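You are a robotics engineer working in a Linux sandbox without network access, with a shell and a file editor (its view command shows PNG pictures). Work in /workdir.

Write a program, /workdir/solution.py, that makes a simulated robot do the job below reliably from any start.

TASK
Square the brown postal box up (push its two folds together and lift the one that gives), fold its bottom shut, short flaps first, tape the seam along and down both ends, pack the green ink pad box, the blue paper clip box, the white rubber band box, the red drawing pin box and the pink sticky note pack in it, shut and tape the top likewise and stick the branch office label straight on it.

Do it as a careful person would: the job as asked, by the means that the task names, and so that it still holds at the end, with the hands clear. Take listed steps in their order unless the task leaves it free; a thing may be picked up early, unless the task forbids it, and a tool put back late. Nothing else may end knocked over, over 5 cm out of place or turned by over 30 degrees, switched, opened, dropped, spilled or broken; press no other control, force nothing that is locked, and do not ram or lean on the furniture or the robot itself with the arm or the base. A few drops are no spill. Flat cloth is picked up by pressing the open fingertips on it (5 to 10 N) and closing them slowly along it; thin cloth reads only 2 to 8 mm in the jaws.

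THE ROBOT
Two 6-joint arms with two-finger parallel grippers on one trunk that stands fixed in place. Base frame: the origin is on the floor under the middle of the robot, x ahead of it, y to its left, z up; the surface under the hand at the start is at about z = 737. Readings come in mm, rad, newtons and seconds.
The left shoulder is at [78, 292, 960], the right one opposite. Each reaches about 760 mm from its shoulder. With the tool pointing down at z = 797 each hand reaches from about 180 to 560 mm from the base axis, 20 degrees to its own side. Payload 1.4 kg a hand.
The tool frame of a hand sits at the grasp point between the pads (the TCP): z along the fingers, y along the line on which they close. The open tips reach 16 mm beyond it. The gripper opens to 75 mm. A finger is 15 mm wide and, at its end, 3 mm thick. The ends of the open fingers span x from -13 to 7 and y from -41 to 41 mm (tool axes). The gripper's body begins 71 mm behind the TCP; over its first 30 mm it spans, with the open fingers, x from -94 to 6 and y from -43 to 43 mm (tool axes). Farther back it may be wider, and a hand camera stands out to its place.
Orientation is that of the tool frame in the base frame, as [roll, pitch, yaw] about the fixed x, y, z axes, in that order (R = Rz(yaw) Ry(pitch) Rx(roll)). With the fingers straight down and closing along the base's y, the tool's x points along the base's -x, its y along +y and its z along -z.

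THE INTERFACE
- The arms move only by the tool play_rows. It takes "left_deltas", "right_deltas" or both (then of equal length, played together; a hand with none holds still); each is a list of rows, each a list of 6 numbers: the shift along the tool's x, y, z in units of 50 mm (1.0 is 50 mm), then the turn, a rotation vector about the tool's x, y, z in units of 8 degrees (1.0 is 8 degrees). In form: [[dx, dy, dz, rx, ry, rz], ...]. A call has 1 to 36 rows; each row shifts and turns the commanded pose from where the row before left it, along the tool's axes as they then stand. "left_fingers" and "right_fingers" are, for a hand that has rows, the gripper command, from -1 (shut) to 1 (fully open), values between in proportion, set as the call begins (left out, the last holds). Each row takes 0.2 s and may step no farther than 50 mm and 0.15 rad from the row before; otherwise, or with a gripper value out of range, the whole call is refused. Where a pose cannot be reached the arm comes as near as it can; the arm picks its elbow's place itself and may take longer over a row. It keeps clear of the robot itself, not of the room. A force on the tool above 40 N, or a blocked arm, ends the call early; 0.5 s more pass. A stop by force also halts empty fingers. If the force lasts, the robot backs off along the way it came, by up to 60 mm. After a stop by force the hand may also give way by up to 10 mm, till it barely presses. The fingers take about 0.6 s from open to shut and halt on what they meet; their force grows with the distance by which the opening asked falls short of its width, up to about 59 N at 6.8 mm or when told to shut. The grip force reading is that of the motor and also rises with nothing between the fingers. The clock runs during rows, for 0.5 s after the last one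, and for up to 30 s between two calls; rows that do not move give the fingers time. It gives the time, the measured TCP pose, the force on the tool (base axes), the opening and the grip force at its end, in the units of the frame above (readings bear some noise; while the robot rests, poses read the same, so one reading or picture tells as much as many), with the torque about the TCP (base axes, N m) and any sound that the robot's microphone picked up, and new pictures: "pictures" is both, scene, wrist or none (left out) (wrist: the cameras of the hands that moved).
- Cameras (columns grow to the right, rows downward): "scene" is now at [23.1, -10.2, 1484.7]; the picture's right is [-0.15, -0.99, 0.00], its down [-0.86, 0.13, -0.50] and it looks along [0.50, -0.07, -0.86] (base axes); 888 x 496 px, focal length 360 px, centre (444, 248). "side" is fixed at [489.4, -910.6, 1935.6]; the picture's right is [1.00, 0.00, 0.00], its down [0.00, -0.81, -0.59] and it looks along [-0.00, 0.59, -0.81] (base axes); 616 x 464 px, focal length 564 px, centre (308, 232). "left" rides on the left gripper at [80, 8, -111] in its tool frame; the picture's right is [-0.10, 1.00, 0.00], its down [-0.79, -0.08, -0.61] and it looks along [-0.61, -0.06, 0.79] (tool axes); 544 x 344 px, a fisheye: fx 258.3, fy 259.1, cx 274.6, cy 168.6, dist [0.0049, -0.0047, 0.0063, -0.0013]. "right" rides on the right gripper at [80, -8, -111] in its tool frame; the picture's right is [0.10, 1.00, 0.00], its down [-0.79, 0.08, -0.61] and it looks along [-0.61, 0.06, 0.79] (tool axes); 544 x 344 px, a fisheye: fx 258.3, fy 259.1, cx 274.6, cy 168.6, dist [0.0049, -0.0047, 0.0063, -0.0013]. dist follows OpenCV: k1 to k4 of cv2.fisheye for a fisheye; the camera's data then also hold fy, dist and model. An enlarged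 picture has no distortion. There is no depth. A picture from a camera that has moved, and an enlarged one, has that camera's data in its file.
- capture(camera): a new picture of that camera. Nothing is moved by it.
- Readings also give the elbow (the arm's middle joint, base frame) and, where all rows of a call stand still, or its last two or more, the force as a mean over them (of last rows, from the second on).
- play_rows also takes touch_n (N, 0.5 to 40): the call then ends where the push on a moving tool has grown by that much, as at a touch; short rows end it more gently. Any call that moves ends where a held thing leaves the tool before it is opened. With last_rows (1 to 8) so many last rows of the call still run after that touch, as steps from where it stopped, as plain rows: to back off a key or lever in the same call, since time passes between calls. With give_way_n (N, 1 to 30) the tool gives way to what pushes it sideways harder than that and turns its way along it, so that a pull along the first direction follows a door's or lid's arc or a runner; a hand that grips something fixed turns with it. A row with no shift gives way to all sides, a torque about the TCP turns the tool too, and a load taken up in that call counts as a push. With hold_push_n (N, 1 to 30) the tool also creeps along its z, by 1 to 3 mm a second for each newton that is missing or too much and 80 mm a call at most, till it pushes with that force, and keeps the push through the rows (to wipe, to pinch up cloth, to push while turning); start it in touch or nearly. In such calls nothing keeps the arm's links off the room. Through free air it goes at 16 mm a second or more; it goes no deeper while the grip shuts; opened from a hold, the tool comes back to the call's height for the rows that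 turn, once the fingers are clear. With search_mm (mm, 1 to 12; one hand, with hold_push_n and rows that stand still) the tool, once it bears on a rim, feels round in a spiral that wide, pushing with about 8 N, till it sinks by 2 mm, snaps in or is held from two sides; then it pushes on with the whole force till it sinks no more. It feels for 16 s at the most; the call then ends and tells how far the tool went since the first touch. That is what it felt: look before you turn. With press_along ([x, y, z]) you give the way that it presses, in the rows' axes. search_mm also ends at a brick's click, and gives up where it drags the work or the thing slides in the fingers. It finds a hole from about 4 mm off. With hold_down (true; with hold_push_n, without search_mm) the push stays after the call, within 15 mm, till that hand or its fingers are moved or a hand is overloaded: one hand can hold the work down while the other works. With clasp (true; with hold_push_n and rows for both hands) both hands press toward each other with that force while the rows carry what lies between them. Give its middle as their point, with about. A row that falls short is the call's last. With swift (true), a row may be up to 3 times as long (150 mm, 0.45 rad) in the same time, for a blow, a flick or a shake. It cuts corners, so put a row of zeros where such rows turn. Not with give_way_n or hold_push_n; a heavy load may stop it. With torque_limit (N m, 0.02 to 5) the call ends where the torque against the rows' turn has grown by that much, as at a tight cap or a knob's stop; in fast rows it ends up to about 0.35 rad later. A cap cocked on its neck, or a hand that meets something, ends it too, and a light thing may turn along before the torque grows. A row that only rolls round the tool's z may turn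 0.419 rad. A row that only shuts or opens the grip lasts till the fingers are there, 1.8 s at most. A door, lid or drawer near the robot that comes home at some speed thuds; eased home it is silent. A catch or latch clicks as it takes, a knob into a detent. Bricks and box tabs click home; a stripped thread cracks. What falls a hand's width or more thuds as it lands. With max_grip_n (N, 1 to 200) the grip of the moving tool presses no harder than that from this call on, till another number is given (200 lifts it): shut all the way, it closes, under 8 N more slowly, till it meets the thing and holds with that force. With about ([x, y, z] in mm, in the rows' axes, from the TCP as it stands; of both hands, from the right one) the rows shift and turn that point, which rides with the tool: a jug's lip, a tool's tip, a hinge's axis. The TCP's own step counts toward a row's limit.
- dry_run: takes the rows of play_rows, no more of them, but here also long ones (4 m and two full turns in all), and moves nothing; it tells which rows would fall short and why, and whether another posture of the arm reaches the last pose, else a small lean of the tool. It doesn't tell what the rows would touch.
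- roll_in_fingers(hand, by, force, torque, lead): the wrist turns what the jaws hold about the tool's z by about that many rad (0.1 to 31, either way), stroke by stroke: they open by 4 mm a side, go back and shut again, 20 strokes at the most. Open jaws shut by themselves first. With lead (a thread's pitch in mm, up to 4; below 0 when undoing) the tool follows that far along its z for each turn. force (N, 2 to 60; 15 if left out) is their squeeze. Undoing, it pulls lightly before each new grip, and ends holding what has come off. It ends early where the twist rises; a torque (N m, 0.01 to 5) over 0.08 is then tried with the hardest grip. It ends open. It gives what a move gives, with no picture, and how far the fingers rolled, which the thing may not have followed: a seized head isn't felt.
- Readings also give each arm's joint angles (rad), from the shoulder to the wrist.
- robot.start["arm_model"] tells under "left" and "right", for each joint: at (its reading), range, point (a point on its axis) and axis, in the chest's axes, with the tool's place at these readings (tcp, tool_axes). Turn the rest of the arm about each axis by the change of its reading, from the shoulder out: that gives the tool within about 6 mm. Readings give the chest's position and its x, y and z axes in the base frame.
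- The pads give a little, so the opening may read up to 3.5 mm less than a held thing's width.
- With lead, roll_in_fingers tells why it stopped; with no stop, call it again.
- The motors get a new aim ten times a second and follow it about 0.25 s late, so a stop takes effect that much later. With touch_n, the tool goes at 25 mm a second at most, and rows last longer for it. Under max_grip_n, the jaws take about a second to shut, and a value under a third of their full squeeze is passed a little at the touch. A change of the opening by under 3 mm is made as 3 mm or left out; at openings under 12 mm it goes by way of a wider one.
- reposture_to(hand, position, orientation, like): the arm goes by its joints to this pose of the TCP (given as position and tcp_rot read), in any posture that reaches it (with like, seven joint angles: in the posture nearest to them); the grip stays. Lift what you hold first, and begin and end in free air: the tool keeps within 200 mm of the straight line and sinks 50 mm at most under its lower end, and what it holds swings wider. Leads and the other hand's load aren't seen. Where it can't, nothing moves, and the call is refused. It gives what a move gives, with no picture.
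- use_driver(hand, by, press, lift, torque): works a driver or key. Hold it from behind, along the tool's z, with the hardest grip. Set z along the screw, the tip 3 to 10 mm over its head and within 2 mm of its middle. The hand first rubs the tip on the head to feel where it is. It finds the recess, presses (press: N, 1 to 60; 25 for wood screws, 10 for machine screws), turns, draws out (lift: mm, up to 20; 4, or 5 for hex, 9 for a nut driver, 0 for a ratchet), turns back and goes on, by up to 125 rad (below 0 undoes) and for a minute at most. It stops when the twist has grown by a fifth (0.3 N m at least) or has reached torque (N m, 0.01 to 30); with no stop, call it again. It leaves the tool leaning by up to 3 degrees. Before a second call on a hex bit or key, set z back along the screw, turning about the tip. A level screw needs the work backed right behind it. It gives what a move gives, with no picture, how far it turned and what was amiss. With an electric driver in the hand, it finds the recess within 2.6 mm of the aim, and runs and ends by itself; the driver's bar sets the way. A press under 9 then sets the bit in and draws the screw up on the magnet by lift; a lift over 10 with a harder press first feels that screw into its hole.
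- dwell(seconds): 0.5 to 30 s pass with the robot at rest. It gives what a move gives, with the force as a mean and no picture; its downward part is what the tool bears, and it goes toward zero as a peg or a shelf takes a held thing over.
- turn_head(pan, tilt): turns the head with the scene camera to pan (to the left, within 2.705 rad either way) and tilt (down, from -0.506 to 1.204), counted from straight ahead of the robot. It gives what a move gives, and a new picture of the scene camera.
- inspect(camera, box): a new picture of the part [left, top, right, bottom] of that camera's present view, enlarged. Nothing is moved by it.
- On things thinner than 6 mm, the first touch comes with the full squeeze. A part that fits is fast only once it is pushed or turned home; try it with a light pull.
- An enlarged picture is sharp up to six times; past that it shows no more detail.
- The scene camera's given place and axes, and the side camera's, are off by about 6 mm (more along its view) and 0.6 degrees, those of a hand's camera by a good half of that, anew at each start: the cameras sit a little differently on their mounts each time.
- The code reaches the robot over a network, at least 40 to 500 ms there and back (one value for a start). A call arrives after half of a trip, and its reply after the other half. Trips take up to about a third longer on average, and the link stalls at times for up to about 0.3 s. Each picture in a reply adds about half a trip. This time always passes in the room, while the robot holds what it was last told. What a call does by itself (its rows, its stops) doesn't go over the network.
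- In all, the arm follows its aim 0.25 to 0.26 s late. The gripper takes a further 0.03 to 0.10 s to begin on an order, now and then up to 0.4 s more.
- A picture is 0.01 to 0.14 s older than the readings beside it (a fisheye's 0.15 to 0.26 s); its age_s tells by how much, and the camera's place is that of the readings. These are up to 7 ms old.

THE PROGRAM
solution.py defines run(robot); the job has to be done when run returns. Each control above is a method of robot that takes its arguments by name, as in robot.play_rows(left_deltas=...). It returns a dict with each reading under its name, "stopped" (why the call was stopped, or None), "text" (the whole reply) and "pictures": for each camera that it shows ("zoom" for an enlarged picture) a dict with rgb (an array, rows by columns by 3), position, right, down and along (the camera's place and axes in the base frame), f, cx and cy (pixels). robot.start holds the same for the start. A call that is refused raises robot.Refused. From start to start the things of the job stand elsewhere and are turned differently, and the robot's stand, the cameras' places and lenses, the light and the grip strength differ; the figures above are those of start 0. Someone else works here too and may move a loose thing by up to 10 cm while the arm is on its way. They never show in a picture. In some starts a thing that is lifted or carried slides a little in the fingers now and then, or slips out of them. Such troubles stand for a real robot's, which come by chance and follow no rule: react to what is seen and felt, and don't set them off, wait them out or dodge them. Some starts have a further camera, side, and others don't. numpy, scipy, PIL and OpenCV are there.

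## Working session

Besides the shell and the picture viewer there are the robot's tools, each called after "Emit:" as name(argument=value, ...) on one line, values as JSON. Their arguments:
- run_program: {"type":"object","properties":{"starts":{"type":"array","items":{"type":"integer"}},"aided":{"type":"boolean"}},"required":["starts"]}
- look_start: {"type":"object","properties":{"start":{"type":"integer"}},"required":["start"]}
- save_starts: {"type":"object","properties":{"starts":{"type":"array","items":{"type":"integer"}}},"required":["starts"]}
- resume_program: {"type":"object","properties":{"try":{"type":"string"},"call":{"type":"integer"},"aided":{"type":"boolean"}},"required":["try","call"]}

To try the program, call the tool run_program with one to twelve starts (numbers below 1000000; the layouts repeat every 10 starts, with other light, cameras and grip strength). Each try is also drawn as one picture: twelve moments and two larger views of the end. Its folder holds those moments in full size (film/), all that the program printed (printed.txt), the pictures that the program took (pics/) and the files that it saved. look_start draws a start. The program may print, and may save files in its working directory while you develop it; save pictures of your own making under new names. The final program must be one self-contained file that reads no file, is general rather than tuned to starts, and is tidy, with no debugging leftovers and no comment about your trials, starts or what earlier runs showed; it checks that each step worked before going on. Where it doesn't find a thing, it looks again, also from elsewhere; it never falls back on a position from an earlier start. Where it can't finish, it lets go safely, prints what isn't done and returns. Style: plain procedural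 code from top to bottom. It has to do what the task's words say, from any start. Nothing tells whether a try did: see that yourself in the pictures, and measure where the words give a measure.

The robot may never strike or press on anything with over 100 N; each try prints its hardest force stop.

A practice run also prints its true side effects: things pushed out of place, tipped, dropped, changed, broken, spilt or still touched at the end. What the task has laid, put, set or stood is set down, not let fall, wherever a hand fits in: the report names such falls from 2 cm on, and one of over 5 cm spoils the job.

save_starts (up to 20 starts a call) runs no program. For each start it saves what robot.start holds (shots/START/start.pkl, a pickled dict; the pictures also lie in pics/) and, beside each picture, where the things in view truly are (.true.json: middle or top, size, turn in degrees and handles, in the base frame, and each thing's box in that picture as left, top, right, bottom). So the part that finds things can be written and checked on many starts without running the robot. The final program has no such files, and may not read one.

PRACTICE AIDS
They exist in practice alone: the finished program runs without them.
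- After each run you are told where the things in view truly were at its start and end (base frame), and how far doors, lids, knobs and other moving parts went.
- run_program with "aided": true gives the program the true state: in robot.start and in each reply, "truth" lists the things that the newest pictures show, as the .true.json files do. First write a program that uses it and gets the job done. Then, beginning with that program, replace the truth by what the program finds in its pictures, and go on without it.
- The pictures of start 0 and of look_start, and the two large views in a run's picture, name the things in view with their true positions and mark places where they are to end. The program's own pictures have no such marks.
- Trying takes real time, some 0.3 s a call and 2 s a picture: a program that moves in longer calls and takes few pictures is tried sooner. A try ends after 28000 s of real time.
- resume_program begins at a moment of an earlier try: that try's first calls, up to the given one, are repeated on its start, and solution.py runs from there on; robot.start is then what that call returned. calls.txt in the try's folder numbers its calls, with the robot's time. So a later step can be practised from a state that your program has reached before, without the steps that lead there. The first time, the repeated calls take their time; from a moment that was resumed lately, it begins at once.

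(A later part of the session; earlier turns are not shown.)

```bash
cd /workdir && ls && wc -l src/*.py && ls runs 2>/dev/null | tail -15; ls | head -100 | tail -5; free -m; df -h . | tail -1
```

```text
__pycache__
build.py
dev.py
ed
ends.py
exp.py
final.py
final_solution.py
full.py
job.py
l.sh
last.sh
lib.py
lint.py
lu.py
mock.py
mocks.sh
mont.py
off.py
old
outs.sh
pics
runs
s.sh
shots
solution.py
src
start0
sub.py
t.py
t1.py
t2.py
v
vf.py
which.py
wrapper.py
x.sh
    93 src/00_basics.py
   112 src/10_arm.py
   156 src/20_motion.py
   170 src/30_plan.py
    90 src/40_camera.py
   112 src/45_survey.py
   114 src/50_fit.py
   299 src/55_things.py
   141 src/60_square.py
   256 src/62_carry.py
   218 src/64_fold.py
   299 src/70_tape.py
    98 src/75_pack.py
   141 src/80_label.py
   120 src/90_main.py
  2419 total
110_start129
111_start120
112_start120
113_start120
114_start126
115_start124
115_start130
115_start131
115_start132
115_start133
115_start135
115_start136
115_start137
115_start138
115_start139
v
vf.py
which.py
wrapper.py
x.sh
               total        used        free      shared  buff/cache   available
Mem:            3987         399        2817          13        1033        3587
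Swap:              0           0           0
/dev/vda        252G   27G   55G  33% /
```

```bash
cd /workdir && cat src/45_survey.py
```

```text
# ---------------------------------------------------------------- calibrating the arms and cameras

# Joint angles from which either hand sees the table, varied enough to tell the errors of all joints apart.
SURVEY = [(21, 33, 61, 76, 81, 3), (32, 36, 77, 79, 123, 56), (6, 29, 80, 71, 109, 94), (7, 13, 131, 0, 61, 103),
          (-24, 14, 135, 17, 26, 83), (12, -48, 150, 32, 83, 80), (-10, 13, 88, 69, 98, 14), (27, 29, 92, 45, 66, -60),
          (15, 0, 131, 13, 63, -103), (60, 2, 153, 8, 150, -103), (45, 20, 127, 43, 142, -80), (5, 16, 85, 71, 88, -30)]
WORK_AREA = vec(480, 0, 750)


def landmarks(view, centre, up, half_up, half_across):
    """Distinct spots of a picture laid out on a plane: their places on it, their pixels and their descriptors."""
    points = centre + np.arange(-half_up, half_up)[:, None, None] * up + np.arange(-half_across, half_across)[:, None] * Y
    grey = sample(cv2.cvtColor(view.rgb, cv2.COLOR_RGB2GRAY), project(view, points))
    sift = cv2.SIFT_create(1200, contrastThreshold=0.012, edgeThreshold=8)
    spots = sift.detect(grey, cv2.erode((grey > 0).astype(np.uint8), np.ones((9, 9))))
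    spots = list({spot.pt: spot for spot in spots if spot.size < 30}.values())
    for spot in spots:
        spot.angle = 0
    spots, descriptors = sift.compute(grey, spots)
    flat = np.array([spot.pt for spot in spots]).reshape(-1, 2)
    places = points[0, 0] + flat @ np.array([Y, up])
    return SimpleNamespace(flat=flat, places=places, pixels=project(view, places), looks=descriptors)


def squared_gaps(a, b):
    return dot(a, a)[:, None] + dot(b, b) - 2 * a @ b.T


def matches(a, b):
    """Index pairs of the landmarks that two pictures share."""
    if min(len(a.flat), len(b.flat)) < 12:
        return []
    unlike = np.where(squared_gaps(a.flat, b.flat) < 170**2, squared_gaps(a.looks, b.looks), 1e9)
    nearest, two = unlike.argmin(1), np.partition(unlike, 1, axis=1)
    mutual = unlike.argmin(0)[nearest] == np.arange(len(nearest))
    mine = np.flatnonzero(mutual & (two[:, 0] < np.minimum(0.6 * two[:, 1], 220**2)))
    agree = cv2.findFundamentalMat(a.flat[mine], b.flat[nearest[mine]], cv2.FM_RANSAC, 1.5, 0.999)[1] if len(mine) >= 15 else None
    return [(i, nearest[i]) for i in mine[agree[:, 0] > 0]] if agree is not None and agree.sum() >= 13 else []


def tracks(views):
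    """Spots seen in three pictures or more; for each sighting the spot's number, the view's, the pixel and a rough place."""
    spots = []
    for plane in ((WORK_AREA + 60 * X, X, 360, 660), (vec(780, 100, 870), unit(vec(0.4, 0, 1)), 240, 540)):
        found = [landmarks(view, *plane) for view in views]
        groups = {}
        for a, b in itertools.combinations(range(len(views)), 2):
            for i, j in matches(found[a], found[b]):
                joined = groups.get((a, i), frozenset([(a, i)])) | groups.get((b, j), frozenset([(b, j)]))
                if len({view for view, _ in joined}) == len(joined):
                    groups.update(dict.fromkeys(joined, joined))
        spots += [[(view, found[view].pixels[i], found[view].places[i]) for view, i in group]
                  for group in set(groups.values()) if len(group) >= 3]
    if len(spots) < 40:
        raise Failed("too little of the table was seen to calibrate the arms")
    return [np.array(column) for column in zip(*[(spot, *seen) for spot, track in enumerate(spots) for seen in track])]


def view_slopes(view):
    """How a view's place (mm) and bearing (degrees) change with each of its errors."""
    if view.camera not in HANDS:
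        return np.eye(6, 18, 6)
    tool = view.tool
    joints = np.hstack([np.radians(np.cross(tool.axes, view.p - tool.pivots)), tool.axes]).T
    tilts = np.hstack([np.radians(np.cross(np.eye(3), view.p - tool.pivots[0])), np.eye(3)]).T
    return np.hstack([joints, np.kron(np.eye(2), tool.R), np.eye(6, 3), tilts])


def calibrate(views):
    """Bundle adjustment: find the errors with which all pictures agree. Returns the spots that were seen."""
    spot, index, pixels, places = tracks(views)
    rays = np.array([sight(views[i], pixel) for i, pixel in zip(index, pixels)])
    count = len(views)
    # The unknowns are the errors of the two arms and the scene camera, then a little joint noise for each picture.
    owners = np.eye(3)[[(HANDS + ("scene",)).index(view.camera) for view in views]]
    errors_of = np.hstack([np.kron(owners, np.eye(18)), np.kron(np.eye(count), np.eye(18, 6))]).reshape(count, 18, -1)
    usual = np.r_[np.ravel([USUAL_ERROR, USUAL_ERROR, NO_ERROR]), np.zeros(6 * count)]
    stiffness = 1 / np.r_[np.ravel([ERROR_SPREAD, ERROR_SPREAD, 2 * ERROR_SPREAD]), np.full(6 * count, 0.03)] ** 2
    unknowns = usual.copy()

    def per_spot(values):
        return np.add.reduceat(values, np.flatnonzero(np.diff(spot, prepend=-1)))

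    points = per_spot(places) / np.bincount(spot)[:, None]
    for step in range(18):
        for view, error in zip(views, errors_of @ unknowns):
            place_view(view, error.reshape(3, 6))
        offset = points[spot] - np.array([view.p for view in views])[index]
        seen = np.einsum("nij,nj->ni", np.array([view.R for view in views])[index], rays)
        miss = unit(offset) - seen
        trust = (norm(offset) > 60) / (1 + (norm(miss) / max(0.004, 0.1 * 0.6**step)) ** 2) ** (1 + (step > 7))
        weight = np.sqrt(trust)[:, None, None] / 0.002
        by_point = weight * (np.eye(3) - unit(offset)[:, :, None] * unit(offset)[:, None]) / norm(offset)[:, None, None]
        by_view = np.zeros((len(spot), 3, count, 6))
        by_view[np.arange(len(spot)), :, index] = np.dstack([-by_point, weight * np.radians(np.cross(np.eye(3), seen[:, None]))])
        rows = np.dstack([by_view.reshape(len(spot), 3, -1), weight * miss[..., None]])
        looseness = np.linalg.inv(per_spot(by_point @ by_point) + 1e-5 * np.eye(3))
        follow = looseness @ per_spot(by_point @ rows)
        rows = (rows - by_point @ follow[spot]).reshape(-1, 6 * count + 1)
        normal = rows.T @ rows
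        slopes = np.vstack([view_slopes(view) @ own for view, own in zip(views, errors_of)])
        change = -np.linalg.solve(slopes.T @ normal[:-1, :-1] @ slopes + np.diag(stiffness),
                                  slopes.T @ normal[:-1, -1] + stiffness * (unknowns - usual)) * (step > 0)
        unknowns += change
        points -= np.clip(follow @ np.r_[slopes @ change, 1], -60, 60)
    if np.median(norm(miss)) > 0.004:
        raise Failed("the pictures do not agree, so the arms are not calibrated")
    S.arm["left"].error, S.arm["right"].error, S.scene_error = unknowns[:54].reshape(3, 3, 6)
    for hand in HANDS:
        take_over(hand)
    S.fit = SimpleNamespace(miss=norm(miss), index=index)  # DEV
    return points[(per_spot(trust) > 0.6 * np.bincount(spot)) & (np.trace(looseness, axis1=1, axis2=2) < 25)]
```

```bash
cd /workdir && cat src/00_basics.py src/40_camera.py src/90_main.py; ls -la runs/115_start138 runs/115_start138/pics | head -70; cat runs/115_start138/calls.txt | cut -c1-200; cat runs/115_start138/printed.txt
```

```text
"""Squares up a flat postal box, shuts and tapes its bottom, packs it, shuts and tapes its top and labels it.

Lengths are in mm, angles in degrees and forces in N. Places are in the base frame unless told otherwise.
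"""
import contextlib
import itertools
import re
from collections import namedtuple
from types import SimpleNamespace

import cv2
import numpy as np
from scipy.spatial.transform import Rotation

S = SimpleNamespace()  # all that is known about the robot and the room during a run


def trace(name): pass  # DEV
def troubled(): pass  # DEV
class Failed(Exception):
    """A step of the job did not work."""


class Strayed(Failed):
    """An arm has left its path without meeting anything."""


# ---------------------------------------------------------------- geometry

X, Y, Z = np.eye(3)
NIL = np.zeros(3)


def vec(*values):
    return np.array(values, float)


def cos(angle):
    return np.cos(np.radians(angle))


def sin(angle):
    return np.sin(np.radians(angle))


def atan2(y, x):
    return np.degrees(np.arctan2(y, x))


def wrap(angle, period=360):
    return (angle + period / 2) % period - period / 2


def dot(a, b):
    return np.einsum("...i,...i", a, b)


def norm(v):
    return np.sqrt(dot(v, v))


def unit(v):
    return v / (norm(v)[..., None] + 1e-12)


def level(azimuth):
    """The horizontal unit vector with this azimuth."""
    return np.stack([cos(azimuth), sin(azimuth), np.zeros(np.shape(azimuth))], -1)


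def azimuth(v):
    return atan2(v[..., 1], v[..., 0])


def turn(axis, angle=1.0):
    """The rotation by angle about a unit axis, or by a rotation vector alone."""
    return Rotation.from_rotvec(np.radians(axis * angle)).as_matrix()


def turn_vector(R):
    return np.degrees(Rotation.from_matrix(R).as_rotvec())


def axes(z, x):
    """The frame with this z axis whose x axis is as near to x as it can be."""
    z = unit(z)
    x = unit(x - z * (x @ z))
    return np.stack([x, np.cross(z, x), z], -1)


def pointing(heading, dip, roll=0):
    """A tool's axes with the fingers along a heading and dip; the camera is underneath, or rolled toward the left."""
    return turn(Z, heading) @ turn(Y, 90 + dip) @ turn(Z, roll)
# ---------------------------------------------------------------- pictures

CAMERA_SEAT = vec(80, 0, -111)


def view_of(picture, camera):
    """A picture with its lens and its place as read; a hand's picture also keeps the arm's posture."""
    view = SimpleNamespace(camera=camera, rgb=picture["rgb"], mask=None, centre=vec(picture["cx"], picture["cy"]),
                           focal=vec(picture["f"], picture.get("fy", picture["f"])),
                           bend=picture["dist"] if picture.get("model") == "fisheye" else None)
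    view.seat = vec(*picture["position"]), axes(vec(*picture["along"]), vec(*picture["right"]))
    view.covers = [cover(hand, S.arm[hand].q[None], load=NOTHING) for hand in HANDS]
    if camera in HANDS:
        arm, (p, R) = S.arm[camera], read_pose(camera)
        view.seat = (view.seat[0] - p) @ R, R.T @ view.seat[1]
        view.meant, q = posture(camera, arm.q), read_joints(camera)
        view.q = q + sag(camera, q, arm.heading, torques(view.meant, arm.aim.p, arm.aim.force) + load_torques(camera, view.meant))
    place_view(view, S.arm[camera].error if camera in HANDS else S.scene_error)
    return view


def place_view(view, error):
    """Work out where a picture was truly taken from."""
    p, R = view.seat[0] + error[1, :3], turn(error[1, 3:]) @ view.seat[1]
    if view.camera in HANDS:
        view.tool = posture(view.camera, view.q + error[0], error)
        p, R = view.tool.p + view.tool.R @ p, view.tool.R @ R
    view.p, view.R = p, R


def fisheye_stretch(view, angle):
    return 1 + sum(k * angle ** (2 * i + 2) for i, k in enumerate(view.bend))


def project(view, points):
    """The pixels at which points show."""
    local = (points - view.p) @ view.R
    if view.bend is None:
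        scale = 1 / np.maximum(local[..., 2], 1e-3)
    else:
        aside = norm(local[..., :2]) + 1e-9
        angle = np.minimum(np.arctan2(aside, local[..., 2]), 1.7)
        scale = angle * fisheye_stretch(view, angle) / aside
    return view.centre + view.focal * local[..., :2] * scale[..., None]


def sight(view, pixels):
    """The unit rays through pixels, in the camera's own axes."""
    flat = (pixels - view.centre) / view.focal
    depth = np.ones(flat.shape[:-1])
    if view.bend is not None:
        angle = radius = norm(flat) + 1e-9
        for _ in range(4):
            angle = radius / fisheye_stretch(view, angle)
        depth = radius / np.tan(angle)
    return unit(np.concatenate([flat, depth[..., None]], -1))


def sample(image, pixels):
    """The image's values at a two-dimensional array of pixels."""
    return cv2.remap(image, pixels.clip(-9, 9999).astype(np.float32), None, cv2.INTER_LINEAR)


def close_up(camera, point, radius):
    """A new, enlarged picture of what lies round a point."""
    whole = S.view[camera]
    size = vec(*whole.rgb.shape[1::-1])
    half = size / 2 * min(1, 2 * whole.focal[0] * radius / norm(point - whole.p) / size[1])
    middle = np.clip(project(whole, point), half, size - half)
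    reply = S.robot.inspect(camera=camera, box=[int(value) for value in np.r_[middle - half, middle + half]])
    return view_of(reply["pictures"]["zoom"], camera)


def looking_at(point, reach, heading, dip, roll):
    """The aim that shows a point clear of the fingers, seen along a heading and dip, the camera on the side roll."""
    ray = cos(dip) * level(heading) - sin(dip) * Z
    return Aim(point - reach * ray, axes(ray, level(roll)) @ turn(Y, 20), at=CAMERA_SEAT)


def resting(hand):
    pose = posture(hand, vec(-8 - 8 * SIDE[hand], -35, 125, 50, 90, 0))
    return Aim(pose.p, pose.R, at=NIL)


def look_from(goals, pace=1.0):
    """Take the hands to these aims, an idle one out of the way, and return their pictures from there."""
    travel({**{hand: resting(hand) for hand in HANDS if not S.arm[hand].load}, **goals}, 4, pace, pictures="wrist")
    for hand in goals:
        S.view[hand] = view_of(S.reply["pictures"][hand], hand)
    return [S.view[hand] for hand in goals]
# ---------------------------------------------------------------- the job

PLATFORM, MAST = (-36, 0, 412, 860, 0, 870), (-10, 0, 90, 90, 0, 1500)


def begin(robot):
    S.robot, S.reply, S.scene_error = robot, robot.start, NO_ERROR
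    S.arm = {hand: SimpleNamespace(error=USUAL_ERROR, load=None, gap=gap(hand), heading=np.zeros(6),
                                   sent=Aim(*read_pose(hand), at=NIL)) for hand in HANDS}
    for hand in HANDS:
        take_over(hand)
    S.view = {camera: view_of(robot.start["pictures"][camera], camera) for camera in HANDS + ("scene",)}
    S.table = 825  # until the table has been seen, keep well above it and short of its far half
    S.solids = {"robot": solids_of([PLATFORM, MAST], np.zeros(4)),
                "card": solids_of([(750, 0, 400, 900, 0, 1020)], np.zeros(4))}
    S.place, S.box_seen, S.heard = {}, None, ""
    S.random, S.squeeze = np.random.default_rng(0), 18


def let_go(kept=LABEL):
    """After a mishap, take the hands off the box, and put back what they still hold unless it is to be kept."""
    for hand in HANDS:
        arm, now = S.arm[hand], shifted(feel(hand, NIL), NIL)
        if arm.load and arm.load.thing is not LABEL and gap(hand) < 10:
            S.place[arm.load.thing.name] = np.r_[now.p[:2], S.table, 0]
            arm.load = None
        way = [opened(now, 0 if arm.load else min(75, gap(hand) + 12))]
        while len(way) < 14 and clearance({hand: cover(hand, joints_for(hand, way[-1:])[0])})[0] < 15:
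            steps = [shifted(way[-1], 15 * unit(Z - back * now.R[:, 2])) for back in sorted((0, 0.7, 2), reverse=len(way) < 3)]
            way.append(easiest((rate({hand: [step]}, S.solids.keys() - {"robot"}, step) for step in steps), enough=2).choice)
        move({hand: way[:1] + list(itertools.takewhile(lambda aim: joints_for(hand, [aim])[1][0] > 0, way[1:]))}, mm=12)
    for hand in HANDS:
        if S.arm[hand].load and S.arm[hand].load.thing is not kept:
            put_back(hand)


def withdraw():
    let_go(kept=None)
    travel({hand: resting(hand) for hand in HANDS})


def stand_up():
    if S.box.lying:
        carry(place_for(azimuth(S.home), (), 90).choice if S.box.lower_flaps else place_for(azimuth(S.home), FOLDING, 90).choice, 90)
    if S.box.lying:
        raise Failed("the box still lies on its side")


def turn_for_taping():
    bring_box(azimuth(S.home) + 55, plan_taping)


def overturn():
    if not S.box.lower_flaps:
        bring_box(azimuth(S.home) + 20, lambda box: plan_overturning(box, box.place))
        carry(place_for(S.box.place[3], (), 180).choice, 180)
    stand_up()
    if not S.box.lower_flaps:
        raise Failed("the box still stands bottom up")


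def set_for_packing():
    S.packing = packing_order()
    bring_box(azimuth(S.home), plan_all_packing)


def shutting(end):
    return [(f"creasing the right {end} flap", crease_short_flap, "right", "left"),
            (f"creasing the left {end} flap", crease_short_flap, "left", "right"),
            (f"folding the near {end} flap", fold_near_flap),
            (f"folding the far {end} flap", fold_far_flap),
            (f"turning the box for taping its {end}", turn_for_taping),
            (f"taping the {end}", tape_seam)]


STEPS = [("looking round", survey),
         ("squaring the box up", square_up),
         ("standing it bottom up", stand_up),
         *shutting("bottom"),
         ("turning the box over", overturn),
         ("setting it for packing", set_for_packing),
         *[(f"packing thing {index + 1} of {len(GOODS)}", pack_next) for index in range(len(GOODS))],
         *shutting("top"),
         ("putting the tape gun back", put_gun_home),
         ("laying the label on", lay_label),
         ("pressing the label down", press_label)]
ATTEMPTS = 9


def recover(name, mishap):
    """Tell of a mishap and get the hands clear."""
    print(f"Trouble with {name}: {mishap}.")
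    troubled()  # DEV
    for _ in range(3):
        try:
            return let_go()
        except (Failed, S.robot.Refused) as further:
            print(f"Trouble with letting go: {further}.")


def carried_out(name, step, *arguments):
    """Try a step until it has worked. Tells whether it did."""
    for _ in range(ATTEMPTS):
        try:
            step(*arguments)
            return True
        except (Failed, S.robot.Refused) as mishap:
            recover(name, mishap)
    return False


def run(robot):
    begin(robot)
    undone, stuck = [], False
    for name, step, *arguments in STEPS:
        if stuck or not carried_out(name, step, *arguments):
            undone.append(name)
            stuck = stuck or step is not put_gun_home
    carried_out("taking the hands away", withdraw)
    print("Not done: " + "; ".join(undone) + "." if undone else "The parcel is packed, taped and labelled.")
runs/115_start138:
total 1376
drwxr-xr-x   4 agent agent    4096 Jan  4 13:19 .
drwxr-xr-x 184 agent agent    4096 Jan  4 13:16 ..
-rw-r--r--   1 agent agent     265 Jan  1  1970 calls.txt
-rw-r--r--   1 agent agent     158 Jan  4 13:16 exp.txt
drwxr-xr-x   2 agent agent    4096 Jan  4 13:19 film
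-rw-r--r--   1 agent agent 1251526 Jan  1  1970 film.png
-rw-r--r--   1 agent agent  122073 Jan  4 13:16 job.txt
-rw-r--r--   1 agent agent      25 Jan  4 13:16 out.txt
drwxr-xr-x   2 agent agent    4096 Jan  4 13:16 pics
-rw-r--r--   1 agent agent       0 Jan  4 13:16 printed.txt
-rw-r--r--   1 agent agent     162 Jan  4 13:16 solution.py

runs/115_start138/pics:
total 8248
drwxr-xr-x 2 agent agent   4096 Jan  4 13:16 .
drwxr-xr-x 4 agent agent   4096 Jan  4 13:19 ..
-rw-r--r-- 1 agent agent    274 Jan  1  1970 000_left.json
-rw-r--r-- 1 agent agent 211385 Jan  1  1970 000_left.png
-rw-r--r-- 1 agent agent    273 Jan  1  1970 000_right.json
-rw-r--r-- 1 agent agent 258443 Jan  1  1970 000_right.png
-rw-r--r-- 1 agent agent    196 Jan  1  1970 000_scene.json
-rw-r--r-- 1 agent agent 563296 Jan  1  1970 000_scene.png
-rw-r--r-- 1 agent agent    198 Jan  1  1970 000_side.json
-rw-r--r-- 1 agent agent 444809 Jan  1  1970 000_side.png
-rw-r--r-- 1 agent agent    274 Jan  1  1970 001_left.json
-rw-r--r-- 1 agent agent 227430 Jan  1  1970 001_left.png
-rw-r--r-- 1 agent agent    274 Jan  1  1970 001_right.json
-rw-r--r-- 1 agent agent 257264 Jan  1  1970 001_right.png
-rw-r--r-- 1 agent agent    269 Jan  1  1970 002_left.json
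-rw-r--r-- 1 agent agent 206158 Jan  1  1970 002_left.png
-rw-r--r-- 1 agent agent    270 Jan  1  1970 002_right.json
-rw-r--r-- 1 agent agent 263527 Jan  1  1970 002_right.png
-rw-r--r-- 1 agent agent    273 Jan  1  1970 004_left.json
-rw-r--r-- 1 agent agent 195890 Jan  1  1970 004_left.png
-rw-r--r-- 1 agent agent    275 Jan  1  1970 004_right.json
-rw-r--r-- 1 agent agent 245560 Jan  1  1970 004_right.png
-rw-r--r-- 1 agent agent    275 Jan  1  1970 005_left.json
-rw-r--r-- 1 agent agent 217982 Jan  1  1970 005_left.png
-rw-r--r-- 1 agent agent    276 Jan  1  1970 005_right.json
-rw-r--r-- 1 agent agent 252012 Jan  1  1970 005_right.png
-rw-r--r-- 1 agent agent    278 Jan  1  1970 007_left.json
-rw-r--r-- 1 agent agent 231108 Jan  1  1970 007_left.png
-rw-r--r-- 1 agent agent    277 Jan  1  1970 007_right.json
-rw-r--r-- 1 agent agent 244964 Jan  1  1970 007_right.png
-rw-r--r-- 1 agent agent    273 Jan  1  1970 008_left.json
-rw-r--r-- 1 agent agent 210855 Jan  1  1970 008_left.png
-rw-r--r-- 1 agent agent    273 Jan  1  1970 008_right.json
-rw-r--r-- 1 agent agent 250657 Jan  1  1970 008_right.png
-rw-r--r-- 1 agent agent    196 Jan  1  1970 010_zoom.json
-rw-r--r-- 1 agent agent 580565 Jan  1  1970 010_zoom.png
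-rw-r--r-- 1 agent agent    197 Jan  1  1970 011_zoom.json
-rw-r--r-- 1 agent agent 556805 Jan  1  1970 011_zoom.png
-rw-r--r-- 1 agent agent    273 Jan  1  1970 012_left.json
-rw-r--r-- 1 agent agent 218406 Jan  1  1970 012_left.png
-rw-r--r-- 1 agent agent    275 Jan  1  1970 012_right.json
-rw-r--r-- 1 agent agent 262115 Jan  1  1970 012_right.png
-rw-r--r-- 1 agent agent    271 Jan  1  1970 013_left.json
-rw-r--r-- 1 agent agent 217931 Jan  1  1970 013_left.png
-rw-r--r-- 1 agent agent    276 Jan  1  1970 013_right.json
-rw-r--r-- 1 agent agent 252962 Jan  1  1970 013_right.png
-rw-r--r-- 1 agent agent    275 Jan  1  1970 015_left.json
-rw-r--r-- 1 agent agent 228623 Jan  1  1970 015_left.png
-rw-r--r-- 1 agent agent    276 Jan  1  1970 015_right.json
-rw-r--r-- 1 agent agent 240660 Jan  1  1970 015_right.png
-rw-r--r-- 1 agent agent    276 Jan  1  1970 016_left.json
-rw-r--r-- 1 agent agent 221287 Jan  1  1970 016_left.png
-rw-r--r-- 1 agent agent    278 Jan  1  1970 016_right.json
-rw-r--r-- 1 agent agent 256633 Jan  1  1970 016_right.png
1 2.6 s play_rows
2 6.3 s play_rows
3 10.3 s play_rows
4 14.0 s play_rows
5 16.9 s play_rows
6 21.1 s play_rows
7 21.2 s inspect
8 21.4 s inspect
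9 25.4 s play_rows
10 31.0 s play_rows
11 34.1 s play_rows
12 38.2 s play_rows
13 40.9 s play_rows
14 46.0 s play_rows
```

```bash
cd /workdir && cat dev.py wrapper.py full.py final.py; cat exp.py
```

```text
"""dev harness: runs job.STEPS with truth logging, state pickles (auto resume) and hooks from exp.py"""
import sys,os,glob,pickle,contextlib,traceback,shutil,time,copy
import job
from job import *
from PIL import Image
np.set_printoptions(precision=1,suppress=True,linewidth=220)
D=SimpleNamespace(n=0,T={},k=0,heard=[],t=0)
class Proxy:
    def __init__(s,r): s.r=r;s.start=r.start;s.Refused=r.Refused
    def __getattr__(s,name):
        def f(**k):
            r=getattr(s.r,name)(**k);D.n+=1;note(r)
            if r.get('stopped'): print(D.n,'STOPPED',r['stopped'])
            odd=[l for l in r['text'].split('\n') if 'reach' in l or 'short' in l or 'clear' in l]
            if odd: print(D.n,'TEXT',odd)
            if r.get('heard'): D.heard.append((D.n,r['heard']))
            return r
        return f
def note(r):
    if 'time_s' in r: D.t=r['time_s'];D.m=D.n
    for t in r.get('truth',[]) or []: D.T[t['name'].replace('brown postal box ','')]=dict(t,n=D.n)
def save(i):
    pickle.dump((vars(D),{k:v for k,v in vars(S).items() if k!='robot' and (k!='views' or i==1)},i),open(f'state_{i:02d}_{D.n}_t{D.t}.pkl','wb'))
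def main(robot):
    import exp
    P=Proxy(robot);first=0;t=robot.start.get('time_s',1)
    if t>0:
        fs=[f for f in glob.glob('/workdir/runs/*/state_*_t*.pkl') if abs(float(f.split('_t')[-1][:-4])-t)<.06]
        fs=glob.glob('/workdir/runs/'+exp.STATE) if hasattr(exp,'STATE') else fs
        for f in sorted(fs,key=os.path.getmtime)[::-1]:
            d,s,first=pickle.load(open(f,'rb'))
            if 'left_position' not in robot.start or norm(vec(*s['reply']['left_position'])-robot.start['left_position'])<3: break
        vars(D).update(d);D.n=getattr(D,'m',D.n-1);S.box_seen=None;S.heard='';S.gun_taken=True;S.squeeze=18;S.random=np.random.default_rng(0);S.gun_rest=s["place"].get(GUN.name);vars(S).update(s);S.robot=P;D.k=0;print('resumed',f)
    else: note(robot.start);D.first=robot.start['pictures'];job.begin(P)
    steps=exp.setup(list(job.STEPS))
    for i,(name,fn,*a) in enumerate(steps):
        if i<first: continue
        if i>first: save(i)
        print(f'== {i} {fn.__name__} call {getattr(D,"m",D.n)} t {D.t}')
        if not job.carried_out(name,fn,*a): return print('GAVE UP')
    save(len(steps));print('== end call',D.m,'t',D.t)
def run(robot):
    shutil.copy('/workdir/exp.py','exp.txt');shutil.copy('/workdir/job.py','job.txt')
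    with open('out.txt','w',buffering=1) as f, contextlib.redirect_stdout(f):
        try: main(robot)
        except SystemError: print('ENOUGH Error')
        except Exception: print(D.n,D.t,''.join(traceback.format_exc().splitlines(True)[7:])[-400:])
        if D.heard: print('heard',*[f"{n}:{str(h).replace(', ','').replace('rip','r')}" for n,h in D.heard][-20:])
PARTS={'brown postal box':('centre',(0,0,-76.7)),'back wall':('centre',(0,0,76.7)),'right wall':('centre',(111.7,0,0)),'left wall':('centre',(-111.7,0,0))}
for _e,_s in (('bottom',-1),('top',1)):
    PARTS.update({f'front {_e} flap':('pivot',(0,45.5*_s,-76.7)),f'back {_e} flap':('pivot',(0,45.5*_s,76.7)),f'right {_e} flap':('pivot',(111.7,41.5*_s,0)),f'left {_e} flap':('pivot',(-111.7,41.5*_s,0))})
def boxpose(age=2):
    k=[n for n in PARTS if n in D.T and D.T[n]['n']>=D.n-age and PARTS[n][0] in D.T[n]]
    if len(k)<3: return None
    th=shear();a=np.array([PARTS[n][1] for n in k],float);b=np.array([D.T[n][PARTS[n][0]] for n in k])
    h=np.clip(a[:,2]+75,0,150);e=a[:,0]-np.clip(a[:,0],-110,110);a[:,0]+=h*cos(th)+e*(sin(th)-1);a[:,2]+=h*(sin(th)-1)-e*cos(th)
    R=Rotation.align_vectors(b-b.mean(0),a-a.mean(0))[0].as_matrix()
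    return b.mean(0)-R@a.mean(0),R
def shear():
    c=[(D.T[n]['n'],180-D.T[n]['now'] if n=='back wall' else D.T[n]['now']) for n in('back wall','left wall','right wall') if n in D.T];return max(c)[1] if c else 90
def boxline(age=2):
    o=''.join(' '+''.join(w[0] for w in n.split()[:2])+'=%d'%D.T[n]['now'] for n in sorted(D.T,key=lambda n:n.split()[::-1]) if 'flap' in n and D.T[n]['n']>=D.n-age and abs(D.T[n]['now'])>2.5);b=boxpose(age)
    if not b: return '?'+o
    d=(b[0]-S.box.place[:3]-middle(S.box)*Z)@turn(Z,S.box.place[3]);tilt=np.degrees(np.arccos(min(1,abs(b[1][2]).max())))
    return '%s yaw%+.1f'%(d,wrap(azimuth(b[1][:,0])+90-S.box.place[3],180))+(' TILT%.0f'%tilt if tilt>1.5 else '')+' w=%d'%shear()+o
def snap(name,point=None,radius=170,cam=None):
    pics=D.first;cam=cam or('side' if 'side' in pics else 'scene');point=S.box.place[:3]+(middle(S.box)+25)*Z if point is None else point
    if cam=='side' and cam not in S.view: S.view[cam]=view_of(pics[cam],cam)
    v=job.close_up(cam,point,radius);Image.fromarray(v.rgb).save(f'{D.n:03d}_{name.replace(" ","_")}.png');return v
def goods():
    b=boxpose(9)
    if b: print('  goods',*[f"{g.name[:2]}{((D.T[g.name]['centre']-b[0])@turn(Z,S.box.place[3])+vec(0,0,47.3)).round().astype(int)}" for g in GOODS if norm(D.T[g.name]['centre']-b[0])<130])
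def trace(name):
    if not D.trace: return
    snap(name);print(D.n,name,boxline(0),'|',*[f'{h[0]}{(feel(h).p-S.arm[h].aim.p).round().astype(int)}F{feel(h).force.round().astype(int)}' for h in HANDS if norm(S.arm[h].aim.force)>0],roller() if S.arm['right'].load else '')
def troubled():
    D.k+=1;print(D.n,'  in',*[f.name for f in traceback.extract_tb(sys.exc_info()[2])[1:]]);trace('trouble')
    if D.k>getattr(D,'patience',3): raise SystemError('enough')
job.troubled=troubled;job.trace=trace;D.trace=True
_fit_box=job.fit_box
def fit_box(views,*a):
    before=copy.deepcopy(S.box);r=_fit_box(views,*a)
    if hasattr(S,'robot'):
        print(D.n,'   true',boxline());pickle.dump((views,a,before,S.table,copy.deepcopy(D.T),D.n),open(f'fit_{D.n:03d}.pkl','wb'))
    return r
job.fit_box=fit_box
job.Slot.__new__.__defaults__=(0,)
def roller():
    g=D.T.get('red tape gun');b=boxpose(0)
    if not g or g['n']<D.n or not b: return ''
    ax=b[1][:,2]*np.sign(b[1][:,2]@level(S.box.place[3]));R=turn(Z,azimuth(ax));c=(g['centre']-b[0])@R;h=(g['handles'][0]-b[0])@R
    lean=atan2((h-c)[1],(h-c)[2])-10.7;G=axes(-X,-cos(lean)*Z-sin(lean)*Y);r=c+G@vec(141.5,-50.5,0)-47.3*Z
    return 'roller %.0f %.0f %.0f lean %.0f tilt %d gap %.1f'%(c[0]+(c-h)[0]*1.5,r[1],r[2],lean,g['tilt'],gap('right'))
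import sys,os; sys.path.insert(0,'/workdir'); sys.dont_write_bytecode=True
os.environ.setdefault('OMP_NUM_THREADS','1')
import dev
def run(robot): dev.run(robot)
from dev import *
def setup(steps):
    D.patience=18;f=steps[16]
    def crease_top(): goods();f[1](*f[2:])
    steps[16]=(f[0],crease_top)
    return steps
"""job.py without its DEV lines -> final.txt"""
import re
L=[l for l in open('/workdir/job.py') if '# DEV' not in l]
open('/workdir/final_solution.py','w').write(''.join(L));compile(''.join(L),'x','exec');print(len(L),'lines')
from dev import *
def setup(steps):
    D.patience=18;f=steps[16]
    def crease_top(): goods();f[1](*f[2:])
    steps[16]=(f[0],crease_top)
    return steps
```

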